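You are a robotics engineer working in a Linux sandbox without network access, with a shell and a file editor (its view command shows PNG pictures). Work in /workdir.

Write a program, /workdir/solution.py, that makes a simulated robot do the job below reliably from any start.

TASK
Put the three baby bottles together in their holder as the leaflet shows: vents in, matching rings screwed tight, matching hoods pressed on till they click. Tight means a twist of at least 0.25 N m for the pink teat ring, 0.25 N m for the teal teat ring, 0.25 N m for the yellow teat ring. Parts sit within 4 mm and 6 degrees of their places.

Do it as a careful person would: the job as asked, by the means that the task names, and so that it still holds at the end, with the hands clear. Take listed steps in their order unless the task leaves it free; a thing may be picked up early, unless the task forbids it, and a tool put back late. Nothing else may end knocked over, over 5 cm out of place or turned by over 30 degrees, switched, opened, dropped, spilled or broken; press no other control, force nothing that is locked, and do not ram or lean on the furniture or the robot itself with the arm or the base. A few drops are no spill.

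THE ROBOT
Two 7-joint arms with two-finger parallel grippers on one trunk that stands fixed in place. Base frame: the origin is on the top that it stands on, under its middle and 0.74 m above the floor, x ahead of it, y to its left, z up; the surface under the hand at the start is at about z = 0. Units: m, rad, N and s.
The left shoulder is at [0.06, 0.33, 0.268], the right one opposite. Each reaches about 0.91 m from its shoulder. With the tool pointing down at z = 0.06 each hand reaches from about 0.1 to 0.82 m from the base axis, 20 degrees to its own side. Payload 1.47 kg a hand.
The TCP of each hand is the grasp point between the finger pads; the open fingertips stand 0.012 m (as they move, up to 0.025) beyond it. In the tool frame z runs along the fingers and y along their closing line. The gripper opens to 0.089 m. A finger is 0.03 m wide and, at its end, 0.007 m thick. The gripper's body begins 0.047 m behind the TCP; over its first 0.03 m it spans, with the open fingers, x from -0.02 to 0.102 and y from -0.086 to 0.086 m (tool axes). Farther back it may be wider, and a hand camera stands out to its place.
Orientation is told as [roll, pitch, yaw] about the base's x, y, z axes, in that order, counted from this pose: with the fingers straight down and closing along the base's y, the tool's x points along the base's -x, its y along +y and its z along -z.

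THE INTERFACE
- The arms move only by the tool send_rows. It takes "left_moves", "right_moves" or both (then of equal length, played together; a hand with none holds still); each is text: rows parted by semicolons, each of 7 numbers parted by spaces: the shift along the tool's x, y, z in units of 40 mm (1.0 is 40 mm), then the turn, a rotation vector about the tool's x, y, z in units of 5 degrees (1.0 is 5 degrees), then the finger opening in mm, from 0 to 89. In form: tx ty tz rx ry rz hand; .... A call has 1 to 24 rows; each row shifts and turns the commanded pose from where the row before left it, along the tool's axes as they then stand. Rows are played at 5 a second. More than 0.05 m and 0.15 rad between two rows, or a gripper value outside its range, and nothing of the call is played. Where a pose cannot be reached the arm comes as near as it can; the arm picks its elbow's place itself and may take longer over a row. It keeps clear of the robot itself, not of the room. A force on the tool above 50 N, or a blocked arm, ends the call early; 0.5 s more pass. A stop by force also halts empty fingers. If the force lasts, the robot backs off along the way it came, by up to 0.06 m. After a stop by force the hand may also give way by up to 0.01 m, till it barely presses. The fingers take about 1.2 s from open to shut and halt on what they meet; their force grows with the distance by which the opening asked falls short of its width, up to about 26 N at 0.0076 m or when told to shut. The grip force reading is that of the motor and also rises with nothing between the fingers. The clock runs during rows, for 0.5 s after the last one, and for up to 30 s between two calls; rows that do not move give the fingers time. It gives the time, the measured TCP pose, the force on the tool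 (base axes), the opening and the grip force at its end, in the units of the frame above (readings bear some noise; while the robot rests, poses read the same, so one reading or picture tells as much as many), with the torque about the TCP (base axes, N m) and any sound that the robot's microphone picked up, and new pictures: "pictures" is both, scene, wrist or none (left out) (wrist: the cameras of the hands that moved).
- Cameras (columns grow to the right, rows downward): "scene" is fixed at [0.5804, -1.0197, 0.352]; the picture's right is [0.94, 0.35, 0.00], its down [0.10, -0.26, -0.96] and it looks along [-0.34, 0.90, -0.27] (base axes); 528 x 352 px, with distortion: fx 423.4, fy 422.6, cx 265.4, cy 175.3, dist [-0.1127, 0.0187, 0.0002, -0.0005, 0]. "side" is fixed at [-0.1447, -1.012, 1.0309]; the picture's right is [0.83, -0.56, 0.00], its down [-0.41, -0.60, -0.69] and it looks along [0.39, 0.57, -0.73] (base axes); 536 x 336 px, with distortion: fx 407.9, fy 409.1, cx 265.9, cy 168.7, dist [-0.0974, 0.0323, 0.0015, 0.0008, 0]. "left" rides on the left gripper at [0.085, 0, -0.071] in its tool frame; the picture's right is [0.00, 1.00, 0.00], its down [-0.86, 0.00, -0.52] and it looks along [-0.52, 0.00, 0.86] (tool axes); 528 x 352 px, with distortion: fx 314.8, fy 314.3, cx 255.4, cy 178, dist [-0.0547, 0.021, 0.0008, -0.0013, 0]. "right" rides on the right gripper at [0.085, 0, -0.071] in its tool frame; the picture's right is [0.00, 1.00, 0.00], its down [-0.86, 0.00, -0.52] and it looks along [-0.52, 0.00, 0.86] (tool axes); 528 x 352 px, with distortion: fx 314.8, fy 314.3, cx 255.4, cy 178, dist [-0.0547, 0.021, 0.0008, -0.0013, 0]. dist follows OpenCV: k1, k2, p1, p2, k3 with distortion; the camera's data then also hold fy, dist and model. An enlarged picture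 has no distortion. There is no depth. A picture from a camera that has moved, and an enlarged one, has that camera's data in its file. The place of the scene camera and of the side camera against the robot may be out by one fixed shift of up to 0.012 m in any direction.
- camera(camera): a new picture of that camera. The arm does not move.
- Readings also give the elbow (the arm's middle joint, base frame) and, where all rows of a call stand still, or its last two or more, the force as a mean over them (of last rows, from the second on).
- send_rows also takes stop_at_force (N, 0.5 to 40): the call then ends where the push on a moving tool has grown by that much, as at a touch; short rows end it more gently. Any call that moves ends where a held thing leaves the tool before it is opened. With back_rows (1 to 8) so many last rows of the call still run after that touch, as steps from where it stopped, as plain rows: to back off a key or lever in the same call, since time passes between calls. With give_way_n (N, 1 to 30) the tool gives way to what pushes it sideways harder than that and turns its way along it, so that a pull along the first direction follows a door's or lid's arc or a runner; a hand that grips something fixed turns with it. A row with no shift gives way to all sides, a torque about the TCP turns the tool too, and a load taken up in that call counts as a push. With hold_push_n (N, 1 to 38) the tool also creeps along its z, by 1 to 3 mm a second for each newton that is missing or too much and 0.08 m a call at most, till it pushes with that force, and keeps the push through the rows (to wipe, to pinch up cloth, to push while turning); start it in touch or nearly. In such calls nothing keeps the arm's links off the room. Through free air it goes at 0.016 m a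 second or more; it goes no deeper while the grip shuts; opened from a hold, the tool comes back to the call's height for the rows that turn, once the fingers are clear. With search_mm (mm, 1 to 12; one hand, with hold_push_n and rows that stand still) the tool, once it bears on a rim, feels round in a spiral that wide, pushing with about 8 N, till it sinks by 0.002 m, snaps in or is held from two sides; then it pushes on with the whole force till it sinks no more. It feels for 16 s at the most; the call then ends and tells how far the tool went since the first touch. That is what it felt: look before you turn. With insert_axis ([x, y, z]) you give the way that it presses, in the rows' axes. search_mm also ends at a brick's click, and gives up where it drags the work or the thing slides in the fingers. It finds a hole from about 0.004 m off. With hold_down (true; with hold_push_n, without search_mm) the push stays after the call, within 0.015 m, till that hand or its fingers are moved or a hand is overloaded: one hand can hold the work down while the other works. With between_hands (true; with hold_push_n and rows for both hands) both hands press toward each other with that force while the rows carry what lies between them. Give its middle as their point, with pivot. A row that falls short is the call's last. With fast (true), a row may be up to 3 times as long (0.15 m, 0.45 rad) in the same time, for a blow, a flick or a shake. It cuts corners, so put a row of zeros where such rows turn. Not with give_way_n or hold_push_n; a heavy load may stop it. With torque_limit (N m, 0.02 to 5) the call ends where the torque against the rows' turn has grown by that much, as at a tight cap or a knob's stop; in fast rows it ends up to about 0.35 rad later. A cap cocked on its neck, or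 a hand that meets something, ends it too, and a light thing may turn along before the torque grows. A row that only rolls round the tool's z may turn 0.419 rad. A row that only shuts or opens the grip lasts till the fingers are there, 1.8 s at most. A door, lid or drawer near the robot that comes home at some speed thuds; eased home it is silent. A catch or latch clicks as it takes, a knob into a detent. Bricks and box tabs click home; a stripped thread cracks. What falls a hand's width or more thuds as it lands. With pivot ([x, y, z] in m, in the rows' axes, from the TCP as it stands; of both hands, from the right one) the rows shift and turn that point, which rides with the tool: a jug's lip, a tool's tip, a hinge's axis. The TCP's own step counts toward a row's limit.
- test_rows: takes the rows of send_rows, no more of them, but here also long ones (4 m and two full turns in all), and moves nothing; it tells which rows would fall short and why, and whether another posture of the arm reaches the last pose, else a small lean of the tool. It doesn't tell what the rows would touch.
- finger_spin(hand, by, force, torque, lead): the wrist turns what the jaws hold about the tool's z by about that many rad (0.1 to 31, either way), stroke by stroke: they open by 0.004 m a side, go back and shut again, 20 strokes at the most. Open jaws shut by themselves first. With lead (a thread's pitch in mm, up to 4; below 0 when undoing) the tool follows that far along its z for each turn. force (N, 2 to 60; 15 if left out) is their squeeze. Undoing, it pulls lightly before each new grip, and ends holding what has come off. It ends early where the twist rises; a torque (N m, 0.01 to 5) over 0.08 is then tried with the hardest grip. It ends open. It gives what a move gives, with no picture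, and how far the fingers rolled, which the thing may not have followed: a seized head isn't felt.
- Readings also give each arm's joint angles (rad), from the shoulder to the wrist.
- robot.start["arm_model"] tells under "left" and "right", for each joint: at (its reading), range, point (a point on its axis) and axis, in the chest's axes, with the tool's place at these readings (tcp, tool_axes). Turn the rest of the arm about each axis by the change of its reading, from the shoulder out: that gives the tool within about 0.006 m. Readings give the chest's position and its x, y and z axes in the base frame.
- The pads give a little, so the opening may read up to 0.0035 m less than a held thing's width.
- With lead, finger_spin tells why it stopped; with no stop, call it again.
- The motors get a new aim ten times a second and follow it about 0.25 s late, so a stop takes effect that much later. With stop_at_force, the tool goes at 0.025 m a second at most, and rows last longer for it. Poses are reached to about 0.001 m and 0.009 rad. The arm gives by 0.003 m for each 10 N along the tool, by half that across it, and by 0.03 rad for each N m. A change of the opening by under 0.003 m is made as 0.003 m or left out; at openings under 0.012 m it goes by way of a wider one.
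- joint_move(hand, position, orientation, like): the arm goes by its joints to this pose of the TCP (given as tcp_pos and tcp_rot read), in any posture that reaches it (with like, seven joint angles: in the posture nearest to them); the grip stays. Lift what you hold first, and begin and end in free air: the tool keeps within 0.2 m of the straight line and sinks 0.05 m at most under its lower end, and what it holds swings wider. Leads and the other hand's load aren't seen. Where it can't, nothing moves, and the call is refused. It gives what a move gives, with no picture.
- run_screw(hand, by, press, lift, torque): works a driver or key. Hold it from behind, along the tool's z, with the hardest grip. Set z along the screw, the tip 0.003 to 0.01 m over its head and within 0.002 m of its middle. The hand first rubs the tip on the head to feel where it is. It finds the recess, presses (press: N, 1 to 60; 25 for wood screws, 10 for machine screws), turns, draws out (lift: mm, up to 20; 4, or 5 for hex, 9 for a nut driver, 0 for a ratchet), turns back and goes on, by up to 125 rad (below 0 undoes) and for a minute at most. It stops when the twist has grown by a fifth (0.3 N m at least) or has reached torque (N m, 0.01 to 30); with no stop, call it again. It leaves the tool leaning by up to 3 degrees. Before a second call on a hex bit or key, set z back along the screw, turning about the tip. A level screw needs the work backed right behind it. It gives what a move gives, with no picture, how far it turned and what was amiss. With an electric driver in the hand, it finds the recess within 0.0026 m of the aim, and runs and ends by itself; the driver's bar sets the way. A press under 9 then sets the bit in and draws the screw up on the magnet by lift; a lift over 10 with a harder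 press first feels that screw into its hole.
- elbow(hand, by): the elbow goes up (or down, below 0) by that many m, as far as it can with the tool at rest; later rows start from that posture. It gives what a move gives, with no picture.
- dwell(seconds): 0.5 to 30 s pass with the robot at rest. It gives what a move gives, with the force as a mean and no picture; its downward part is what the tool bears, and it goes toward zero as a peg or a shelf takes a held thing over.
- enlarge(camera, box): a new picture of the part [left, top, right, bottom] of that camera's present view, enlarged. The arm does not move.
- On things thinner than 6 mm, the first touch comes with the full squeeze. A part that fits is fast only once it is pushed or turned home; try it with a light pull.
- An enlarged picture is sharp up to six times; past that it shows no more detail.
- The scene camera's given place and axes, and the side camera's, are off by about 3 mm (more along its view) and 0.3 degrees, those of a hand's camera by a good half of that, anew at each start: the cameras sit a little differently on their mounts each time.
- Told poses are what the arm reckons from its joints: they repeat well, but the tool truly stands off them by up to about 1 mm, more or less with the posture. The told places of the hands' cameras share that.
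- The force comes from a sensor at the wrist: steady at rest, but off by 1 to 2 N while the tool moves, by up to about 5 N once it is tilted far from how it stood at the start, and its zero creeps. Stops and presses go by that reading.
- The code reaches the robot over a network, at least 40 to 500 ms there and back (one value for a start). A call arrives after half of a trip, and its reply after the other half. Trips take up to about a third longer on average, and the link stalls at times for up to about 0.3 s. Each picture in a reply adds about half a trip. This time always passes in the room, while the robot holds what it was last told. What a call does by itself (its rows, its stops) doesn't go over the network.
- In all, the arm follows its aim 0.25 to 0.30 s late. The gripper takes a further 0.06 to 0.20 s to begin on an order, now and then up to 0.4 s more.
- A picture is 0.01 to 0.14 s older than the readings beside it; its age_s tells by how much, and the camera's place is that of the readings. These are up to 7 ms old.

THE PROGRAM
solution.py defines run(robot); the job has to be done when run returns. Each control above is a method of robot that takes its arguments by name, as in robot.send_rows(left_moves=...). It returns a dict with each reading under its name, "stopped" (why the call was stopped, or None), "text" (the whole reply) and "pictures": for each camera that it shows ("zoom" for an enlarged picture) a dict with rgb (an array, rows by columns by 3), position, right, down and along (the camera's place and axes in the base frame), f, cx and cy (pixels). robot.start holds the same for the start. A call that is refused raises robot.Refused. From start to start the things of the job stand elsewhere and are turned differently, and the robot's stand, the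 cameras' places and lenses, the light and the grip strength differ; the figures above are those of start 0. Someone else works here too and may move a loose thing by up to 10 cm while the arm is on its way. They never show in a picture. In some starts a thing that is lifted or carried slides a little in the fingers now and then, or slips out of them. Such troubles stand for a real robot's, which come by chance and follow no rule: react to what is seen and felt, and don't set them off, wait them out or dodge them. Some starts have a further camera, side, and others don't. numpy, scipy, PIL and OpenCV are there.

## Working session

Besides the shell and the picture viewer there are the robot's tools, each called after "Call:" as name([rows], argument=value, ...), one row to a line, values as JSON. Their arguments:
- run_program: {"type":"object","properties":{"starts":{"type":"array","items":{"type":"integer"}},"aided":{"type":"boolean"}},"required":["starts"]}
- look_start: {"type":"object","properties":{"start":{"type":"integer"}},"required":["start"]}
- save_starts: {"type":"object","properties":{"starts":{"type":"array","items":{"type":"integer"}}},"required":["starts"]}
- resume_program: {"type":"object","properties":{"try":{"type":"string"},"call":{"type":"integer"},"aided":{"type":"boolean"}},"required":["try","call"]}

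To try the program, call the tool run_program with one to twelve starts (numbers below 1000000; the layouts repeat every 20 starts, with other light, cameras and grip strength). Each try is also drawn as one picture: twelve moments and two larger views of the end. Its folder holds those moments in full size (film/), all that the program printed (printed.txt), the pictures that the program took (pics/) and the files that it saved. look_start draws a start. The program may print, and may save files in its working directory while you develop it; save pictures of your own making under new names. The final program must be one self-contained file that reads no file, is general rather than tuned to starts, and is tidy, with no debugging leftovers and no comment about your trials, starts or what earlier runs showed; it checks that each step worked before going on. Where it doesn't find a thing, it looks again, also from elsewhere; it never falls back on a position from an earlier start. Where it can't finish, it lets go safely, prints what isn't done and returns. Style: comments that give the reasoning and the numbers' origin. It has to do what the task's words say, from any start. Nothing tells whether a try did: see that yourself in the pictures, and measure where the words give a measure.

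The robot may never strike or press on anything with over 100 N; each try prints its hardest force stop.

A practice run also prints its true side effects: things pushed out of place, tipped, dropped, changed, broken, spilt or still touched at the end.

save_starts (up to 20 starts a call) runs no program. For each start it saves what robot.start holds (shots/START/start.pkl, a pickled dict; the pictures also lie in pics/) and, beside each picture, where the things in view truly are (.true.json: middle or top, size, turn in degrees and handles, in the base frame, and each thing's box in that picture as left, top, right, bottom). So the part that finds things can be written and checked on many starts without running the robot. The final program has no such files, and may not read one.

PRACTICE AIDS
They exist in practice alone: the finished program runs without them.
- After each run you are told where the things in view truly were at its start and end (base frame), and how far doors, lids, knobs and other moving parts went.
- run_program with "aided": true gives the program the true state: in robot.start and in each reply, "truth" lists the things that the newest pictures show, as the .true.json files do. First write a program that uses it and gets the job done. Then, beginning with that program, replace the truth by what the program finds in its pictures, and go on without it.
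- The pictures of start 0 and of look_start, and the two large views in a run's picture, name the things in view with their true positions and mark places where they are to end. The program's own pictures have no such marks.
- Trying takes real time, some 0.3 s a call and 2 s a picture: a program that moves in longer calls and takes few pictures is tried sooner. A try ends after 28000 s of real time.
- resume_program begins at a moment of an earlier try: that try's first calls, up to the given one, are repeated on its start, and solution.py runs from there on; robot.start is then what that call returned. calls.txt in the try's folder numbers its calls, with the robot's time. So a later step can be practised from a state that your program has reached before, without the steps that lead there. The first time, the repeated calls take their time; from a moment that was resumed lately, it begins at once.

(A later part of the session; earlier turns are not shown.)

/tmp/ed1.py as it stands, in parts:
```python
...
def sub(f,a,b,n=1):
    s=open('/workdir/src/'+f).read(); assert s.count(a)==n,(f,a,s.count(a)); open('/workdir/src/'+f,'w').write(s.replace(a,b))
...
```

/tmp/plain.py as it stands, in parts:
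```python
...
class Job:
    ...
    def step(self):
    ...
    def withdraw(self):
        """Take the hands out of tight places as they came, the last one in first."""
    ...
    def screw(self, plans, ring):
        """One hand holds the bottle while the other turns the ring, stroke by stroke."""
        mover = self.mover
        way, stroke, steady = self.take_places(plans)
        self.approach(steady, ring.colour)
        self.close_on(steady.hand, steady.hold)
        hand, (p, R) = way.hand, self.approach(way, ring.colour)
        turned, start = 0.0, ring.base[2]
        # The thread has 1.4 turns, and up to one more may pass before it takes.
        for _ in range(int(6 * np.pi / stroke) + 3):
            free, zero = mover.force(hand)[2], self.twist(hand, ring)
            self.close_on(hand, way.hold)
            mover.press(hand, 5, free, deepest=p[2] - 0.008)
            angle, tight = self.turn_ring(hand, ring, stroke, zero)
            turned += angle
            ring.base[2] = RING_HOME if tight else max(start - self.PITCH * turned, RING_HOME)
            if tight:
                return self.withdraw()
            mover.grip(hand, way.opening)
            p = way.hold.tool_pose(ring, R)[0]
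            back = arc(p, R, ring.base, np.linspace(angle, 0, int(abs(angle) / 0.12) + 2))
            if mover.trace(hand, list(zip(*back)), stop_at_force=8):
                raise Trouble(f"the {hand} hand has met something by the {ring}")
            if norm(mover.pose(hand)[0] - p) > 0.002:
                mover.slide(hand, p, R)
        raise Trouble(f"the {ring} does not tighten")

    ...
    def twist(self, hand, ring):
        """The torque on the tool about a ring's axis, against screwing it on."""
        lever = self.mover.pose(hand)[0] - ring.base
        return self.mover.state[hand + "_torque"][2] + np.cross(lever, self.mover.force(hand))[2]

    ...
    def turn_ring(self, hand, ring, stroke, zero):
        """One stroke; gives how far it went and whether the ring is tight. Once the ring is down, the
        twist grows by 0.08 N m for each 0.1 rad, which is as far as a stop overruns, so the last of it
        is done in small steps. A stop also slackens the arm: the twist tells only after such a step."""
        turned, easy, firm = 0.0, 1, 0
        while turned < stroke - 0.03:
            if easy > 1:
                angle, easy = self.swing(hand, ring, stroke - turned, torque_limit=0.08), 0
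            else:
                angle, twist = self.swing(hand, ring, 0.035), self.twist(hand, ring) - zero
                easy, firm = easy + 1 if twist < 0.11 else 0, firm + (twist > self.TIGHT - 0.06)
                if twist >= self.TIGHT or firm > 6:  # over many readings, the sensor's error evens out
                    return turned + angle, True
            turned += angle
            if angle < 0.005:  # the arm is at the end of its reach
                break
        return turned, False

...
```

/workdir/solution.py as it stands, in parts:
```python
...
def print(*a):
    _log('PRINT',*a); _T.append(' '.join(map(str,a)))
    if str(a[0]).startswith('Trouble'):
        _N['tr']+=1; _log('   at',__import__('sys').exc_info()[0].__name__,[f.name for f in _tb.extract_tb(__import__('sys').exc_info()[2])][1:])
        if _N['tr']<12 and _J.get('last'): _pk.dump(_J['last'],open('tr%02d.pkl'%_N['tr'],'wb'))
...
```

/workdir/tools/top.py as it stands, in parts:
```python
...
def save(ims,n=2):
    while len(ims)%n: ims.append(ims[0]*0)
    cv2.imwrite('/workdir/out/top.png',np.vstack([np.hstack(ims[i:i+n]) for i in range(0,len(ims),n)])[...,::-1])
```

```bash
cd /workdir; cat > /tmp/e55.py <<'EOF'
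import sys,re
sys.path.insert(0,'/tmp')
from ed1 import sub
sub('80_job.py','''            if tight:
                return self.withdraw()
''','''            if tight:
                print(f"The {ring} is tight, at {tight:.2f} N m.")
                return self.withdraw()
''')
sub('80_job.py','''        """One stroke; gives how far it went and whether the ring is tight. Once the ring is down, the
        twist grows by 0.08 N m for each 0.1 rad, which is as far as a stop overruns, so the last of it
        is done in small steps. A stop also slackens the arm: the twist tells only after such a step."""
''','''        """One stroke; gives how far it went and, if the ring is tight, its twist. Once the ring is down,
        the twist grows by 0.08 N m for each 0.1 rad, which is as far as a stop overruns, so the last of
        it is done in small steps. A stop also slackens the arm: the twist tells only after such a step."""
''')
sub('80_job.py','return turned + angle, True','return turned + angle, twist')
sub('80_job.py','return turned, False','return turned, None')
EOF
python3 /tmp/e55.py; tools/build.sh; cp solution.py /tmp/plain.py; cp solution.py /tmp/sol_042.py; python3 -c "import ast;ast.parse(open('solution.py').read())"; pgrep -f python3; tail -5 solution.py
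```

```text
438

def run(robot):
    job = Job(robot)
    job.work()
    job.finish()
```

Call:
run_program(starts=[85,68,69,72,74,75,76,77,78,90,91,99])

```text
start 85: the program ran to its end; ended at 1460 s after 721 calls; force stops 0; side effects: none; picture: runs/042_start85/film.png
truly, at the start (base frame, m): bottle holder middle [0.243, -0.146, 0.016], turned -89.0 degrees; pink bottle middle [0.126, -0.07, 0.059], turned -7.0 degrees; vent tube middle [0.394, -0.057, 0.013], turned -34.0 degrees; teal bottle middle [0.329, 0.35, 0.059], turned 161.0 degrees; vent tube middle [0.214, 0.166, 0.013], turned -11.0 degrees; yellow bottle middle [0.031, 0.109, 0.059], turned -173.0 degrees; vent tube middle [0.475, -0.025, 0.013], turned -5.0 degrees; pink teat ring middle [0.088, -0.431, 0.031], turned -138.0 degrees; pink bottle hood middle [0.261, -0.458, 0.026], turned -81.0 degrees; teal teat ring middle [0.438, -0.315, 0.031], turned -55.0 degrees; teal bottle hood middle [0.354, -0.571, 0.026], turned 59.0 degrees; yellow teat ring middle [0.427, -0.42, 0.031], turned -108.0 degrees; yellow bottle hood middle [0.127, -0.208, 0.026], turned -135.0 degrees; vent stand middle [0.376, 0.108, 0.052], turned -93.0 degrees; leaflet middle [0.625, -0.078, 0.133], turned -85.0 degrees
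truly, at the end (base frame, m): bottle holder middle [0.243, -0.146, 0.016], turned -89.0 degrees; pink bottle middle [0.242, -0.06, 0.067], turned 23.0 degrees; vent tube middle [0.242, -0.06, 0.083], turned -105.0 degrees; teal bottle middle [0.244, -0.146, 0.067], turned 87.0 degrees; vent tube middle [0.245, -0.145, 0.083], turned -72.0 degrees; yellow bottle middle [0.246, -0.232, 0.067], turned 110.0 degrees; vent tube middle [0.246, -0.232, 0.083], turned -159.0 degrees; pink teat ring middle [0.242, -0.06, 0.143], turned 155.0 degrees; pink bottle hood middle [0.242, -0.06, 0.155], turned 7.0 degrees; teal teat ring middle [0.244, -0.146, 0.143], turned -168.0 degrees; teal bottle hood middle [0.244, -0.146, 0.155], turned 148.0 degrees; yellow teat ring middle [0.246, -0.232, 0.143], turned 126.0 degrees; yellow bottle hood middle [0.246, -0.232, 0.155], turned -132.0 degrees
Trouble: the yellow bottle has slipped out.
The pink teat ring is tight, at 0.43 N m.
Trouble: no clear way for the left arm.
Trouble: no clear way for the left arm.
Trouble: no clear way for the left arm.
Trouble: no clear way for the left arm.
Trouble: no clear way for the left arm.
Trouble: no clear way for the left arm.
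The teal teat ring is tight, at 0.36 N m.
The yellow teat ring is tight, at 0.36 N m.
All three bottles are put together.

start 68: the program ran to its end; ended at 1091 s after 616 calls; force stops 0; side effects: none; picture: runs/042_start68/film.png
truly, at the start (base frame, m): bottle holder middle [0.311, -0.128, 0.016], turned -90.0 degrees; pink bottle middle [0.268, 0.09, 0.059], turned 7.0 degrees; vent tube middle [0.209, 0.189, 0.013], turned 83.0 degrees; teal bottle middle [0.359, 0.334, 0.059], turned -134.0 degrees; vent tube middle [0.195, 0.076, 0.013], turned -93.0 degrees; yellow bottle middle [0.189, -0.069, 0.059], turned -140.0 degrees; vent tube middle [0.403, -0.051, 0.013], turned 42.0 degrees; pink teat ring middle [0.317, -0.535, 0.031], turned -4.0 degrees; pink bottle hood middle [0.397, -0.367, 0.026], turned -76.0 degrees; teal teat ring middle [0.163, -0.521, 0.031], turned 31.0 degrees; teal bottle hood middle [0.542, -0.409, 0.026], turned -122.0 degrees; yellow teat ring middle [0.286, -0.317, 0.031], turned 6.0 degrees; yellow bottle hood middle [0.164, -0.223, 0.026], turned 10.0 degrees; leaflet middle [0.634, -0.051, 0.133], turned -95.0 degrees; vent stand middle [0.415, 0.15, 0.052], turned -90.0 degrees
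truly, at the end (base frame, m): bottle holder middle [0.312, -0.128, 0.016], turned -90.0 degrees; pink bottle middle [0.312, -0.041, 0.067], turned -9.0 degrees; vent tube middle [0.313, -0.127, 0.083], turned -33.0 degrees; teal bottle middle [0.313, -0.127, 0.067], turned 165.0 degrees; vent tube middle [0.313, -0.214, 0.083], turned -59.0 degrees; yellow bottle middle [0.313, -0.214, 0.067], turned -125.0 degrees; vent tube middle [0.312, -0.041, 0.083], turned -46.0 degrees; pink teat ring middle [0.312, -0.041, 0.143], turned -101.0 degrees; pink bottle hood middle [0.312, -0.041, 0.155], turned -32.0 degrees; teal teat ring middle [0.313, -0.127, 0.143], turned -52.0 degrees; teal bottle hood middle [0.313, -0.127, 0.155], turned -48.0 degrees; yellow teat ring middle [0.313, -0.214, 0.143], turned 178.0 degrees; yellow bottle hood middle [0.313, -0.214, 0.155], turned 9.0 degrees
The pink teat ring is tight, at 0.36 N m.
The teal teat ring is tight, at 0.48 N m.
The yellow teat ring is tight, at 0.49 N m.
All three bottles are put together.

start 69: the program ran to its end; ended at 1200 s after 660 calls; force stops 0; side effects: none; picture: runs/042_start69/film.png
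truly, at the start (base frame, m): bottle holder middle [0.333, -0.123, 0.016], turned -86.0 degrees; pink bottle middle [0.301, 0.117, 0.059], turned 90.0 degrees; vent tube middle [0.37, 0.318, 0.013], turned -114.0 degrees; teal bottle middle [0.178, 0.277, 0.059], turned -131.0 degrees; vent tube middle [0.199, -0.066, 0.013], turned 49.0 degrees; yellow bottle middle [0.23, 0.03, 0.059], turned -165.0 degrees; vent tube middle [0.398, 0.237, 0.015], turned 93.0 degrees; pink teat ring middle [0.168, -0.412, 0.031], turned 92.0 degrees; pink bottle hood middle [0.195, -0.514, 0.026], turned 102.0 degrees; teal teat ring middle [0.219, -0.264, 0.031], turned 9.0 degrees; teal bottle hood middle [0.401, -0.485, 0.026], turned 118.0 degrees; yellow teat ring middle [0.429, -0.381, 0.031], turned -29.0 degrees; yellow bottle hood middle [0.451, -0.089, 0.026], turned 171.0 degrees; vent stand middle [0.437, 0.146, 0.052], turned -87.0 degrees; leaflet middle [0.692, -0.137, 0.133], turned -89.0 degrees
truly, at the end (base frame, m): bottle holder middle [0.334, -0.123, 0.016], turned -86.0 degrees; pink bottle middle [0.329, -0.037, 0.067], turned 75.0 degrees; vent tube middle [0.33, -0.037, 0.083], turned -83.0 degrees; teal bottle middle [0.334, -0.123, 0.067], turned -161.0 degrees; vent tube middle [0.339, -0.21, 0.083], turned -75.0 degrees; yellow bottle middle [0.339, -0.21, 0.067], turned -164.0 degrees; vent tube middle [0.335, -0.123, 0.083], turned 130.0 degrees; pink teat ring middle [0.329, -0.037, 0.143], turned -5.0 degrees; pink bottle hood middle [0.329, -0.037, 0.155], turned -153.0 degrees; teal teat ring middle [0.334, -0.123, 0.143], turned -119.0 degrees; teal bottle hood middle [0.334, -0.123, 0.155], turned -166.0 degrees; yellow teat ring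 middle [0.339, -0.21, 0.143], turned -156.0 degrees; yellow bottle hood middle [0.339, -0.21, 0.155], turned 157.0 degrees
The pink teat ring is tight, at 0.37 N m.
Trouble: something has been moved.
The teal teat ring is tight, at 0.37 N m.
The yellow teat ring is tight, at 0.38 N m.
All three bottles are put together.

start 72: the program ran to its end; ended at 1085 s after 631 calls; force stops 0; side effects: none; picture: runs/042_start72/film.png
truly, at the start (base frame, m): bottle holder middle [0.235, -0.058, 0.016], turned 158.0 degrees; pink bottle middle [0.456, -0.066, 0.059], turned 9.0 degrees; vent tube middle [0.297, 0.363, 0.057], turned -122.0 degrees; teal bottle middle [0.082, 0.202, 0.059], turned 36.0 degrees; vent tube middle [0.274, 0.3, 0.015], turned -82.0 degrees; yellow bottle middle [0.184, 0.104, 0.059], turned -37.0 degrees; vent tube middle [0.449, 0.296, 0.013], turned 20.0 degrees; pink teat ring middle [0.086, -0.501, 0.031], turned -134.0 degrees; pink bottle hood middle [0.434, -0.359, 0.026], turned 112.0 degrees; teal teat ring middle [0.235, -0.375, 0.031], turned -177.0 degrees; teal bottle hood middle [0.332, -0.532, 0.026], turned 29.0 degrees; yellow teat ring middle [0.309, -0.263, 0.031], turned 108.0 degrees; yellow bottle hood middle [0.192, -0.267, 0.026], turned -140.0 degrees; vent stand middle [0.314, 0.243, 0.052], turned -95.0 degrees; leaflet middle [0.627, -0.016, 0.133], turned -86.0 degrees
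truly, at the end (base frame, m): bottle holder middle [0.235, -0.056, 0.016], turned 160.0 degrees; pink bottle middle [0.317, -0.085, 0.067], turned 4.0 degrees; vent tube middle [0.236, -0.056, 0.083], turned -104.0 degrees; teal bottle middle [0.236, -0.056, 0.067], turned -37.0 degrees; vent tube middle [0.155, -0.025, 0.083], turned -39.0 degrees; yellow bottle middle [0.155, -0.025, 0.067], turned -21.0 degrees; vent tube middle [0.316, -0.085, 0.083], turned -85.0 degrees; pink teat ring middle [0.317, -0.085, 0.143], turned 159.0 degrees; pink bottle hood middle [0.317, -0.085, 0.155], turned 142.0 degrees; teal teat ring middle [0.236, -0.056, 0.143], turned 41.0 degrees; teal bottle hood middle [0.236, -0.056, 0.155], turned 73.0 degrees; yellow teat ring middle [0.155, -0.025, 0.143], turned -80.0 degrees; yellow bottle hood middle [0.155, -0.025, 0.155], turned -50.0 degrees
Trouble: the pink bottle is not in its place.
The pink teat ring is tight, at 0.38 N m.
The teal teat ring is tight, at 0.40 N m.
The yellow teat ring is tight, at 0.39 N m.
All three bottles are put together.

start 74: the program ran to its end; ended at 1071 s after 624 calls; force stops 0; side effects: none; picture: runs/042_start74/film.png
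truly, at the start (base frame, m): bottle holder middle [0.332, 0.096, 0.016], turned -89.0 degrees; pink bottle middle [0.266, 0.339, 0.059], turned -55.0 degrees; vent tube middle [0.466, 0.358, 0.013], turned 138.0 degrees; teal bottle middle [0.236, 0.484, 0.059], turned 162.0 degrees; vent tube middle [0.431, 0.517, 0.013], turned 91.0 degrees; yellow bottle middle [0.483, 0.221, 0.059], turned -149.0 degrees; vent tube middle [0.229, 0.132, 0.013], turned -128.0 degrees; pink teat ring middle [0.261, -0.321, 0.031], turned -140.0 degrees; pink bottle hood middle [0.29, -0.088, 0.026], turned -83.0 degrees; teal teat ring middle [0.093, -0.187, 0.031], turned -40.0 degrees; teal bottle hood middle [0.435, -0.333, 0.026], turned -72.0 degrees; yellow teat ring middle [0.261, -0.19, 0.031], turned -3.0 degrees; yellow bottle hood middle [0.456, 0.023, 0.026], turned 145.0 degrees; vent stand middle [0.382, 0.394, 0.052], turned -89.0 degrees; leaflet middle [0.674, 0.131, 0.133], turned -87.0 degrees
truly, at the end (base frame, m): bottle holder middle [0.332, 0.096, 0.016], turned -89.0 degrees; pink bottle middle [0.331, 0.182, 0.067], turned -85.0 degrees; vent tube middle [0.335, 0.01, 0.083], turned -128.0 degrees; teal bottle middle [0.332, 0.096, 0.067], turned 73.0 degrees; vent tube middle [0.332, 0.096, 0.083], turned -123.0 degrees; yellow bottle middle [0.334, 0.009, 0.067], turned 167.0 degrees; vent tube middle [0.331, 0.182, 0.083], turned -107.0 degrees; pink teat ring middle [0.331, 0.182, 0.143], turned -26.0 degrees; pink bottle hood middle [0.331, 0.182, 0.155], turned -54.0 degrees; teal teat ring middle [0.332, 0.096, 0.143], turned 28.0 degrees; teal bottle hood middle [0.332, 0.096, 0.155], turned -13.0 degrees; yellow teat ring middle [0.334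, 0.009, 0.143], turned -160.0 degrees; yellow bottle hood middle [0.334, 0.009, 0.155], turned 131.0 degrees
The pink teat ring is tight, at 0.41 N m.
The teal teat ring is tight, at 0.45 N m.
The yellow teat ring is tight, at 0.38 N m.
All three bottles are put together.

start 75: the program ran to its end; ended at 1020 s after 626 calls; force stops 0; side effects: none; picture: runs/042_start75/film.png
truly, at the start (base frame, m): bottle holder middle [0.134, -0.037, 0.016], turned 84.0 degrees; pink bottle middle [0.205, 0.344, 0.059], turned 56.0 degrees; vent tube middle [0.341, 0.334, 0.013], turned -38.0 degrees; teal bottle middle [0.139, 0.225, 0.059], turned 168.0 degrees; vent tube middle [0.358, -0.007, 0.013], turned -36.0 degrees; yellow bottle middle [0.273, -0.077, 0.059], turned 96.0 degrees; vent tube middle [0.284, -0.156, 0.013], turned 94.0 degrees; pink teat ring middle [0.28, -0.559, 0.031], turned 25.0 degrees; pink bottle hood middle [0.175, -0.578, 0.026], turned -39.0 degrees; teal teat ring middle [0.22, -0.291, 0.031], turned -162.0 degrees; teal bottle hood middle [0.477, -0.512, 0.026], turned 115.0 degrees; yellow teat ring middle [0.168, -0.469, 0.031], turned -148.0 degrees; yellow bottle hood middle [0.35, -0.377, 0.026], turned 173.0 degrees; leaflet middle [0.563, -0.094, 0.133], turned -85.0 degrees; vent stand middle [0.349, 0.185, 0.052], turned -100.0 degrees
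truly, at the end (base frame, m): bottle holder middle [0.134, -0.037, 0.016], turned 84.0 degrees; pink bottle middle [0.126, -0.122, 0.067], turned 25.0 degrees; vent tube middle [0.144, 0.05, 0.083], turned -145.0 degrees; teal bottle middle [0.134, -0.036, 0.067], turned -102.0 degrees; vent tube middle [0.134, -0.036, 0.083], turned -101.0 degrees; yellow bottle middle [0.144, 0.05, 0.067], turned 51.0 degrees; vent tube middle [0.126, -0.122, 0.083], turned -97.0 degrees; pink teat ring middle [0.126, -0.122, 0.143], turned -44.0 degrees; pink bottle hood middle [0.126, -0.122, 0.155], turned 96.0 degrees; teal teat ring middle [0.134, -0.036, 0.143], turned 41.0 degrees; teal bottle hood middle [0.134, -0.036, 0.155], turned -139.0 degrees; yellow teat ring middle [0.144, 0.05, 0.143], turned 160.0 degrees; yellow bottle hood middle [0.144, 0.05, 0.155], turned -97.0 degrees
The pink teat ring is tight, at 0.42 N m.
The teal teat ring is tight, at 0.45 N m.
The yellow teat ring is tight, at 0.36 N m.
All three bottles are put together.

start 76: the program ran to its end; ended at 1222 s after 611 calls; force stops 0; side effects: none; picture: runs/042_start76/film.png
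truly, at the start (base frame, m): bottle holder middle [0.29, -0.171, 0.016], turned 96.0 degrees; pink bottle middle [0.18, -0.022, 0.059], turned 94.0 degrees; vent tube middle [0.121, 0.153, 0.013], turned -128.0 degrees; teal bottle middle [0.153, 0.092, 0.059], turned 112.0 degrees; vent tube middle [0.526, 0.135, 0.013], turned 105.0 degrees; yellow bottle middle [0.458, -0.11, 0.059], turned 107.0 degrees; vent tube middle [0.271, 0.325, 0.013], turned -177.0 degrees; pink teat ring middle [0.465, -0.444, 0.031], turned 84.0 degrees; pink bottle hood middle [0.419, -0.34, 0.026], turned 15.0 degrees; teal teat ring middle [0.275, -0.411, 0.031], turned 130.0 degrees; teal bottle hood middle [0.456, -0.235, 0.026], turned -33.0 degrees; yellow teat ring middle [0.538, -0.568, 0.031], turned 119.0 degrees; yellow bottle hood middle [0.378, -0.565, 0.026], turned 88.0 degrees; vent stand middle [0.397, 0.134, 0.052], turned -91.0 degrees; leaflet middle [0.635, -0.199, 0.133], turned -96.0 degrees
truly, at the end (base frame, m): bottle holder middle [0.291, -0.171, 0.016], turned 96.0 degrees; pink bottle middle [0.3, -0.257, 0.067], turned 124.0 degrees; vent tube middle [0.292, -0.171, 0.083], turned -47.0 degrees; teal bottle middle [0.292, -0.171, 0.067], turned 111.0 degrees; vent tube middle [0.284, -0.085, 0.083], turned -178.0 degrees; yellow bottle middle [0.283, -0.086, 0.067], turned 92.0 degrees; vent tube middle [0.3, -0.258, 0.083], turned -57.0 degrees; pink teat ring middle [0.3, -0.257, 0.143], turned -44.0 degrees; pink bottle hood middle [0.3, -0.257, 0.155], turned 81.0 degrees; teal teat ring middle [0.292, -0.171, 0.143], turned 17.0 degrees; teal bottle hood middle [0.292, -0.171, 0.155], turned 18.0 degrees; yellow teat ring middle [0.283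, -0.086, 0.143], turned 11.0 degrees; yellow bottle hood middle [0.283, -0.086, 0.155], turned 175.0 degrees
The pink teat ring is tight, at 0.38 N m.
The teal teat ring is tight, at 0.42 N m.
The yellow teat ring is tight, at 0.37 N m.
All three bottles are put together.

start 77: the program ran to its end; ended at 1134 s after 672 calls; force stops 0; side effects: none; picture: runs/042_start77/film.png
truly, at the start (base frame, m): bottle holder middle [0.341, -0.014, 0.016], turned 99.0 degrees; pink bottle middle [0.267, 0.331, 0.059], turned 38.0 degrees; vent tube middle [0.118, 0.453, 0.013], turned -143.0 degrees; teal bottle middle [0.178, 0.419, 0.059], turned -90.0 degrees; vent tube middle [0.396, 0.489, 0.013], turned -40.0 degrees; yellow bottle middle [0.209, 0.13, 0.059], turned -133.0 degrees; vent tube middle [0.462, -0.024, 0.013], turned 88.0 degrees; pink teat ring middle [0.329, -0.328, 0.031], turned -129.0 degrees; pink bottle hood middle [0.169, 0.01, 0.026], turned -26.0 degrees; teal teat ring middle [0.303, -0.216, 0.031], turned -5.0 degrees; teal bottle hood middle [0.373, -0.467, 0.026], turned -68.0 degrees; yellow teat ring middle [0.437, -0.209, 0.031], turned 143.0 degrees; yellow bottle hood middle [0.49, 0.052, 0.026], turned 153.0 degrees; vent stand middle [0.415, 0.3, 0.052], turned -90.0 degrees; leaflet middle [0.658, 0.014, 0.133], turned -92.0 degrees
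truly, at the end (base frame, m): bottle holder middle [0.341, -0.014, 0.016], turned 99.0 degrees; pink bottle middle [0.355, -0.1, 0.067], turned -18.0 degrees; teal bottle middle [0.342, -0.013, 0.067], turned -180.0 degrees; yellow bottle middle [0.329, 0.071, 0.067], turned -118.0 degrees; vent tube middle [0.355, -0.1, 0.083], turned -96.0 degrees; pink teat ring middle [0.355, -0.1, 0.143], turned 103.0 degrees; pink bottle hood middle [0.355, -0.1, 0.155], turned -26.0 degrees; teal teat ring middle [0.342, -0.013, 0.143], turned 179.0 degrees; teal bottle hood middle [0.342, -0.013, 0.155], turned 7.0 degrees; yellow teat ring middle [0.329, 0.071, 0.143], turned -48.0 degrees; yellow bottle hood middle [0.329, 0.071, 0.155], turned 140.0 degrees
The pink teat ring is tight, at 0.48 N m.
Trouble: the teal teat ring has slipped out.
The teal teat ring is tight, at 0.48 N m.
The yellow teat ring is tight, at 0.58 N m.
All three bottles are put together.

start 78: the program ran to its end; ended at 1020 s after 598 calls; force stops 0; side effects: none; picture: runs/042_start78/film.png
truly, at the start (base frame, m): bottle holder middle [0.209, -0.065, 0.016], turned 55.0 degrees; pink bottle middle [0.268, 0.286, 0.059], turned -79.0 degrees; vent tube middle [0.417, 0.085, 0.013], turned -97.0 degrees; teal bottle middle [0.22, 0.406, 0.059], turned 146.0 degrees; vent tube middle [0.511, 0.003, 0.013], turned -58.0 degrees; yellow bottle middle [0.438, 0.439, 0.059], turned 41.0 degrees; vent tube middle [0.283, 0.171, 0.013], turned -128.0 degrees; pink teat ring middle [0.308, -0.317, 0.031], turned -17.0 degrees; pink bottle hood middle [0.195, -0.264, 0.026], turned 136.0 degrees; teal teat ring middle [0.404, -0.142, 0.031], turned 167.0 degrees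; teal bottle hood middle [0.474, -0.483, 0.026], turned 83.0 degrees; yellow teat ring middle [0.578, -0.283, 0.031], turned -56.0 degrees; yellow bottle hood middle [0.446, -0.271, 0.026], turned -6.0 degrees; vent stand middle [0.415, 0.25, 0.052], turned -90.0 degrees; leaflet middle [0.669, 0.016, 0.133], turned -92.0 degrees
truly, at the end (base frame, m): bottle holder middle [0.209, -0.065, 0.016], turned 55.0 degrees; pink bottle middle [0.16, -0.135, 0.067], turned -47.0 degrees; vent tube middle [0.211, -0.065, 0.083], turned -19.0 degrees; teal bottle middle [0.21, -0.065, 0.067], turned 26.0 degrees; vent tube middle [0.26, 0.006, 0.083], turned -139.0 degrees; yellow bottle middle [0.259, 0.006, 0.067], turned -48.0 degrees; vent tube middle [0.16, -0.135, 0.083], turned -84.0 degrees; pink teat ring middle [0.16, -0.135, 0.143], turned 66.0 degrees; pink bottle hood middle [0.16, -0.135, 0.155], turned 170.0 degrees; teal teat ring middle [0.21, -0.065, 0.143], turned -50.0 degrees; teal bottle hood middle [0.21, -0.065, 0.155], turned 156.0 degrees; yellow teat ring middle [0.259, 0.006, 0.143], turned 160.0 degrees; yellow bottle hood middle [0.259, 0.006, 0.155], turned 43.0 degrees
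The pink teat ring is tight, at 0.36 N m.
The teal teat ring is tight, at 0.35 N m.
The yellow teat ring is tight, at 0.56 N m.
All three bottles are put together.

start 90: the program ran to its end; ended at 1546 s after 659 calls; force stops 0; side effects: none; picture: runs/042_start90/film.png
truly, at the start (base frame, m): bottle holder middle [0.307, -0.135, 0.016], turned -92.0 degrees; pink bottle middle [0.161, 0.149, 0.059], turned 28.0 degrees; vent tube middle [0.299, 0.055, 0.013], turned -174.0 degrees; teal bottle middle [0.283, 0.306, 0.059], turned 6.0 degrees; vent tube middle [0.488, -0.034, 0.013], turned -80.0 degrees; yellow bottle middle [0.168, -0.188, 0.059], turned -180.0 degrees; vent tube middle [0.383, 0.012, 0.013], turned 92.0 degrees; pink teat ring middle [0.142, -0.437, 0.031], turned 159.0 degrees; pink bottle hood middle [0.368, -0.367, 0.026], turned 136.0 degrees; teal teat ring middle [0.567, -0.503, 0.031], turned 75.0 degrees; teal bottle hood middle [0.253, -0.481, 0.026], turned -127.0 degrees; yellow teat ring middle [0.433, -0.226, 0.031], turned 36.0 degrees; yellow bottle hood middle [0.193, -0.267, 0.026], turned -79.0 degrees; vent stand middle [0.416, 0.142, 0.052], turned -92.0 degrees; leaflet middle [0.672, -0.111, 0.133], turned -86.0 degrees
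truly, at the end (base frame, m): bottle holder middle [0.307, -0.135, 0.016], turned -92.0 degrees; pink bottle middle [0.31, -0.048, 0.067], turned 102.0 degrees; vent tube middle [0.311, -0.048, 0.083], turned -9.0 degrees; teal bottle middle [0.308, -0.134, 0.067], turned 7.0 degrees; vent tube middle [0.308, -0.134, 0.083], turned -78.0 degrees; yellow bottle middle [0.305, -0.22, 0.067], turned -180.0 degrees; vent tube middle [0.383, 0.012, 0.013], turned 92.0 degrees; pink teat ring middle [0.31, -0.048, 0.143], turned 75.0 degrees; pink bottle hood middle [0.31, -0.048, 0.155], turned -176.0 degrees; teal teat ring middle [0.308, -0.134, 0.143], turned -53.0 degrees; teal bottle hood middle [0.308, -0.134, 0.155], turned -38.0 degrees; yellow teat ring middle [0.433, -0.226, 0.031], turned 36.0 degrees; yellow bottle hood middle [0.193, -0.267, 0.026], turned -79.0 degrees
Trouble: the blue vent can't be reached.
Trouble: the blue vent can't be reached.
Trouble: the blue vent can't be reached.
Trouble: the blue vent can't be reached.
Trouble: the blue vent can't be reached.
Trouble: the blue vent can't be reached.
Trouble: the blue vent can't be reached.
Trouble: the blue vent can't be reached.
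The pink teat ring is tight, at 0.42 N m.
The teal teat ring is tight, at 0.41 N m.
Trouble: the pink hood is not where it was.
Not done: yellow: vent in, teat ring screwed tight, hood clicked on.

start 91: the program ran to its end; ended at 1118 s after 637 calls; force stops 0; side effects: none; picture: runs/042_start91/film.png
truly, at the start (base frame, m): bottle holder middle [0.244, 0.009, 0.016], turned -22.0 degrees; pink bottle middle [0.288, 0.204, 0.059], turned 102.0 degrees; vent tube middle [0.473, 0.396, 0.013], turned -102.0 degrees; teal bottle middle [0.19, 0.385, 0.059], turned -153.0 degrees; vent tube middle [0.452, 0.194, 0.015], turned 112.0 degrees; yellow bottle middle [0.428, -0.014, 0.059], turned -178.0 degrees; vent tube middle [0.205, 0.267, 0.013], turned -29.0 degrees; pink teat ring middle [0.456, -0.452, 0.031], turned 113.0 degrees; pink bottle hood middle [0.392, -0.235, 0.026], turned -83.0 degrees; teal teat ring middle [0.249, -0.216, 0.031], turned -143.0 degrees; teal bottle hood middle [0.264, -0.334, 0.026], turned -142.0 degrees; yellow teat ring middle [0.517, -0.332, 0.031], turned -154.0 degrees; yellow bottle hood middle [0.361, -0.383, 0.026], turned -89.0 degrees; vent stand middle [0.415, 0.25, 0.052], turned -90.0 degrees; leaflet middle [0.659, 0.066, 0.133], turned -94.0 degrees
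truly, at the end (base frame, m): bottle holder middle [0.244, 0.009, 0.016], turned -22.0 degrees; pink bottle middle [0.165, 0.041, 0.067], turned 73.0 degrees; vent tube middle [0.325, -0.021, 0.083], turned -127.0 degrees; teal bottle middle [0.245, 0.009, 0.067], turned 131.0 degrees; vent tube middle [0.245, 0.009, 0.083], turned -139.0 degrees; yellow bottle middle [0.325, -0.022, 0.067], turned 160.0 degrees; vent tube middle [0.165, 0.041, 0.083], turned -156.0 degrees; pink teat ring middle [0.165, 0.041, 0.143], turned 46.0 degrees; pink bottle hood middle [0.165, 0.041, 0.155], turned -82.0 degrees; teal teat ring middle [0.245, 0.009, 0.143], turned -15.0 degrees; teal bottle hood middle [0.245, 0.009, 0.155], turned 113.0 degrees; yellow teat ring middle [0.325, -0.022, 0.143], turned 47.0 degrees; yellow bottle hood middle [0.325, -0.022, 0.155], turned -73.0 degrees
The pink teat ring is tight, at 0.40 N m.
The teal teat ring is tight, at 0.41 N m.
The yellow teat ring is tight, at 0.45 N m.
All three bottles are put together.

start 99: the program ran to its end; ended at 1237 s after 720 calls; force stops 0; side effects: none; picture: runs/042_start99/film.png
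truly, at the start (base frame, m): bottle holder middle [0.321, -0.133, 0.016], turned -88.0 degrees; pink bottle middle [0.327, 0.181, 0.059], turned -150.0 degrees; vent tube middle [0.44, 0.298, 0.013], turned -92.0 degrees; teal bottle middle [0.241, 0.276, 0.059], turned 103.0 degrees; vent tube middle [0.287, 0.062, 0.013], turned -29.0 degrees; yellow bottle middle [0.465, -0.065, 0.059], turned -100.0 degrees; vent tube middle [0.174, 0.059, 0.013], turned 123.0 degrees; pink teat ring middle [0.417, -0.466, 0.031], turned 175.0 degrees; pink bottle hood middle [0.211, -0.339, 0.026], turned 110.0 degrees; teal teat ring middle [0.402, -0.329, 0.031], turned 105.0 degrees; teal bottle hood middle [0.272, -0.459, 0.026], turned -50.0 degrees; yellow teat ring middle [0.18, -0.188, 0.031], turned 59.0 degrees; yellow bottle hood middle [0.497, -0.279, 0.026], turned 150.0 degrees; vent stand middle [0.444, 0.176, 0.052], turned -82.0 degrees; leaflet middle [0.669, -0.201, 0.133], turned -92.0 degrees
truly, at the end (base frame, m): bottle holder middle [0.321, -0.133, 0.016], turned -88.0 degrees; pink bottle middle [0.319, -0.046, 0.067], turned -180.0 degrees; vent tube middle [0.326, -0.218, 0.083], turned -88.0 degrees; teal bottle middle [0.322, -0.133, 0.067], turned 58.0 degrees; vent tube middle [0.322, -0.133, 0.083], turned -101.0 degrees; yellow bottle middle [0.325, -0.219, 0.067], turned -115.0 degrees; vent tube middle [0.319, -0.047, 0.083], turned -91.0 degrees; pink teat ring middle [0.319, -0.046, 0.143], turned 62.0 degrees; pink bottle hood middle [0.319, -0.046, 0.155], turned 155.0 degrees; teal teat ring middle [0.322, -0.133, 0.143], turned -39.0 degrees; teal bottle hood middle [0.322, -0.133, 0.155], turned 24.0 degrees; yellow teat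 ring middle [0.325, -0.219, 0.143], turned -129.0 degrees; yellow bottle hood middle [0.325, -0.219, 0.155], turned -151.0 degrees
The pink teat ring is tight, at 0.52 N m.
The teal teat ring is tight, at 0.40 N m.
Trouble: the yellow teat ring is not where it was.
The yellow teat ring is tight, at 0.45 N m.
All three bottles are put together.
```

```bash
cd /workdir; ps aux | grep python3 | grep -v grep | cut -c1-200; for s in 90 85 72; do echo -n "$s: "; awk '{printf "%s", substr($4,1,1)=="c" ? "C" : substr($4,1,1)}' runs/042_start$s/calls.txt; echo; done; python3 - <<'EOF'
from PIL import Image
a=Image.open('runs/042_start77/film.png').convert('RGB').crop((0,600,1280,1000)); b=Image.open('runs/042_start90/film.png').convert('RGB').crop((0,600,1280,1000))
o=Image.new('RGB',(1280,800)); o.paste(a,(0,0)); o.paste(b,(0,400)); o.save('/tmp/e.png')
EOF
```

```text
90: jjjCjCjCjCjCjjjCjCjCjCjCjjjjCsjsCsCssssjsCsCsssssCsjsCsCssssjsCsCssssssssssCsjsCsCssssjsCsCssssssssCsjsCsCssssjjjjsCsCsssssCsjsCsCssssjjjsCsCsssssCjCjCjCjCjCjjjCjCjCjCjCjCjCjCjCjCjjjCjCjCjCjCjCjCjCjCjCjjjCjCjCjCjCjCjCjCjCjCjjjCjCjCjCjCjCjCjCjCjCjjjCjCjCjCjCjCjCjCjCjCjjjCjCjCjCjCjCjCjCjCjCjjjCjCjCjCjCjCjCjCjCjCjjjCjCjCjCjCsjsCsCssssjsCsCssssssssssssCjjssjjjjjsCsCssssCsCsssssssssssssssssssssssssssssssssssssssssssssssssjjjjjjjsjsCsCssssjsCsCsssssssssssssCssjjjjjsCsCssssCsCsssssssssssssssssssssssssssssssssssssssssssjjjsjsCsCssjCjCjCjCjCjjjCjCjCjCjCjjsjsCsCssssjsCsCsssssCsjsCsCssssssssssssssssjsCsCssssjsCsCsssssCsjsCsCssssssssssssssjCjCjCjCjCjjjCjCjCjCjCjj
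85: jjjCjCjCjCjCjjjCjCjCjCjCjjjjCjjsjjsCsCssssjsCsCsssssCsjsCsCssssjsCsCssssssssssCsjjsCsCsssssjjCjCjCjCjCjjjCjCjCjCjCsjjsCsCssssjsCsCsssssCjsjjsCsCssssjjjjsCsCsssssCsjsCsCssssjjjjsCsCsssssCsjjsCsCssssjsCsCsssssCjjsjjjsCsCssssjjjjsCsCsssssCsjsCsCssssjjsCsCssssssssssssCjjssjjjjjjjsCsCssssCsCssssssssssssssssssssssssssssssssssssssssssssjjjjjjjCjCjCjCjCjjjCjCjCjCjCjjsjsCsCssssjsCsCssssssssssCjjssjjjjsCsCssssCsCsssssssssssssssssssssssssssssssssssssssssssjjjsjjsCsCssssjsCsCssssssssssssCjssjjjjssjjjsCsCssssCsCssssssssssssssssssssssssssssssssssssssssssssssssssssjjsjsCsCssssjsCsCsssssCsjsCsCssssssssssssssssssjsCsCssssjsCsCsssssCsjsCsCssssssssssssssssssssjsCsCssssjsCsCssssssssssssCsjsCsCsssssssssssssssjCjCjCjCjCjjjCjCjCjCjCjj
72: jjjCjCjCjCjCjjjCjCjCjCjCsjsCsCssssjsCsCsssssssssssssssCjjCjCjCjCjCjjjCjCjCjCjCjjsjjsCsCssssjjsCsCsssssssssCsjsCsCssssjsCsCsssssCsjjsCsCssssjjjjjsCsCsssssCsjsCsCssssjsCsCsssssCsjjsCsCssssssjjjjjjsCsCsssssCjjsjsCsCssssjjsCsCsssssssssCssjjjsCsCssssCsCsssssssssssssssssssssssssssssssssssssssssssjjjsjsCsCssssjsCsCssssssssssssCssjjjsCsCssssCsCsssssssssssssssssssssssssssssssssssssssssssjjsjjsCsCssssjjsCsCsssssssssssCjjssjjjjsCsCssssCsCssssssssssssssssssssssssssssssssssssssssssssssjjsjjsCsCssssjsCsCsssssCsjsCsCssssssssssssssssjsCsCssssjjsCsCsssssCsjsCsCsssssssssssssssjsCsCssssjsCsCssssssCsjsCsCsssssssssssssssjCjCjCjCjCjjjCjCjCjCjCjj
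```

View /tmp/e.png

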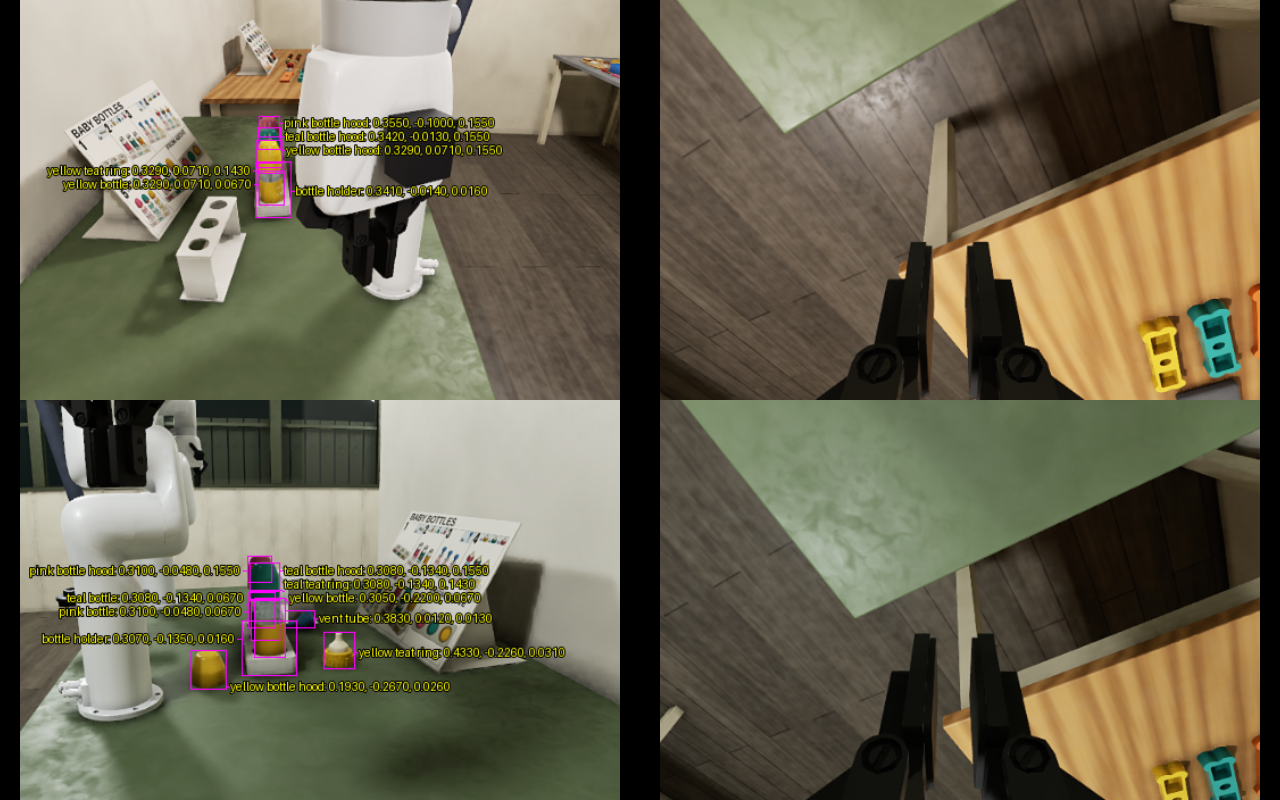

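View /workdir/runs/042_start85/film.png

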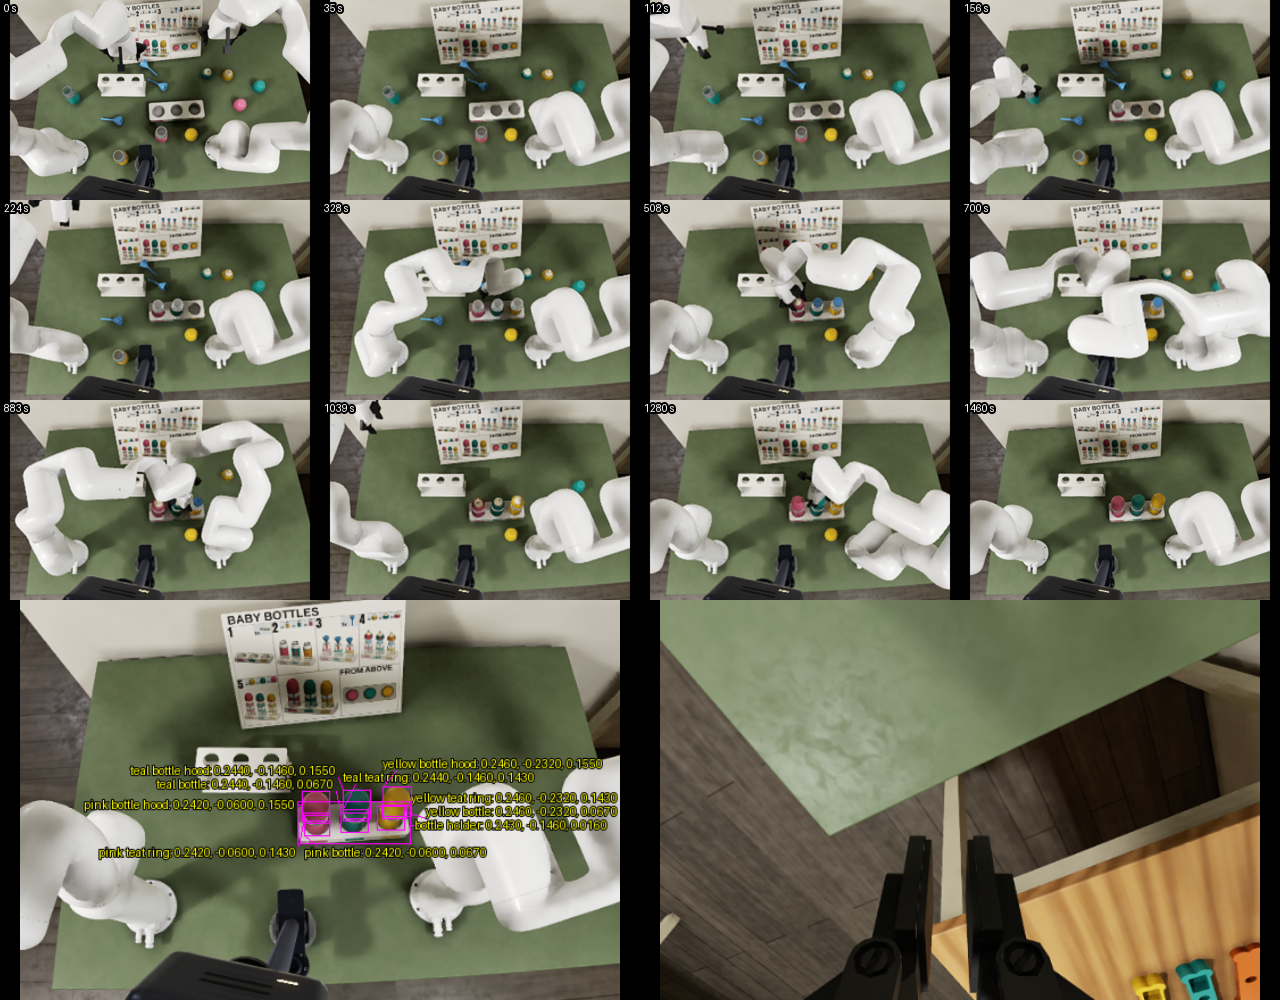

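```bash
cd /workdir; ls; cmp solution.py /tmp/sol_042.py && echo same; wc -l src/*.py; ls runs | tail -20
```

```text
data
log.txt
out
pics
runs
shots
solution.py
src
start0
tools
same
    68 src/10_geometry.py
   180 src/20_arms.py
   284 src/30_things.py
   405 src/40_vision.py
   314 src/50_motion.py
   263 src/60_eyes.py
   307 src/70_plans.py
   359 src/80_job.py
  2180 total
039_start66
039_start67
039_start70
039_start71
039_start73
039_start79
040_start65
041_start65
042_start68
042_start69
042_start72
042_start74
042_start75
042_start76
042_start77
042_start78
042_start85
042_start90
042_start91
042_start99
```

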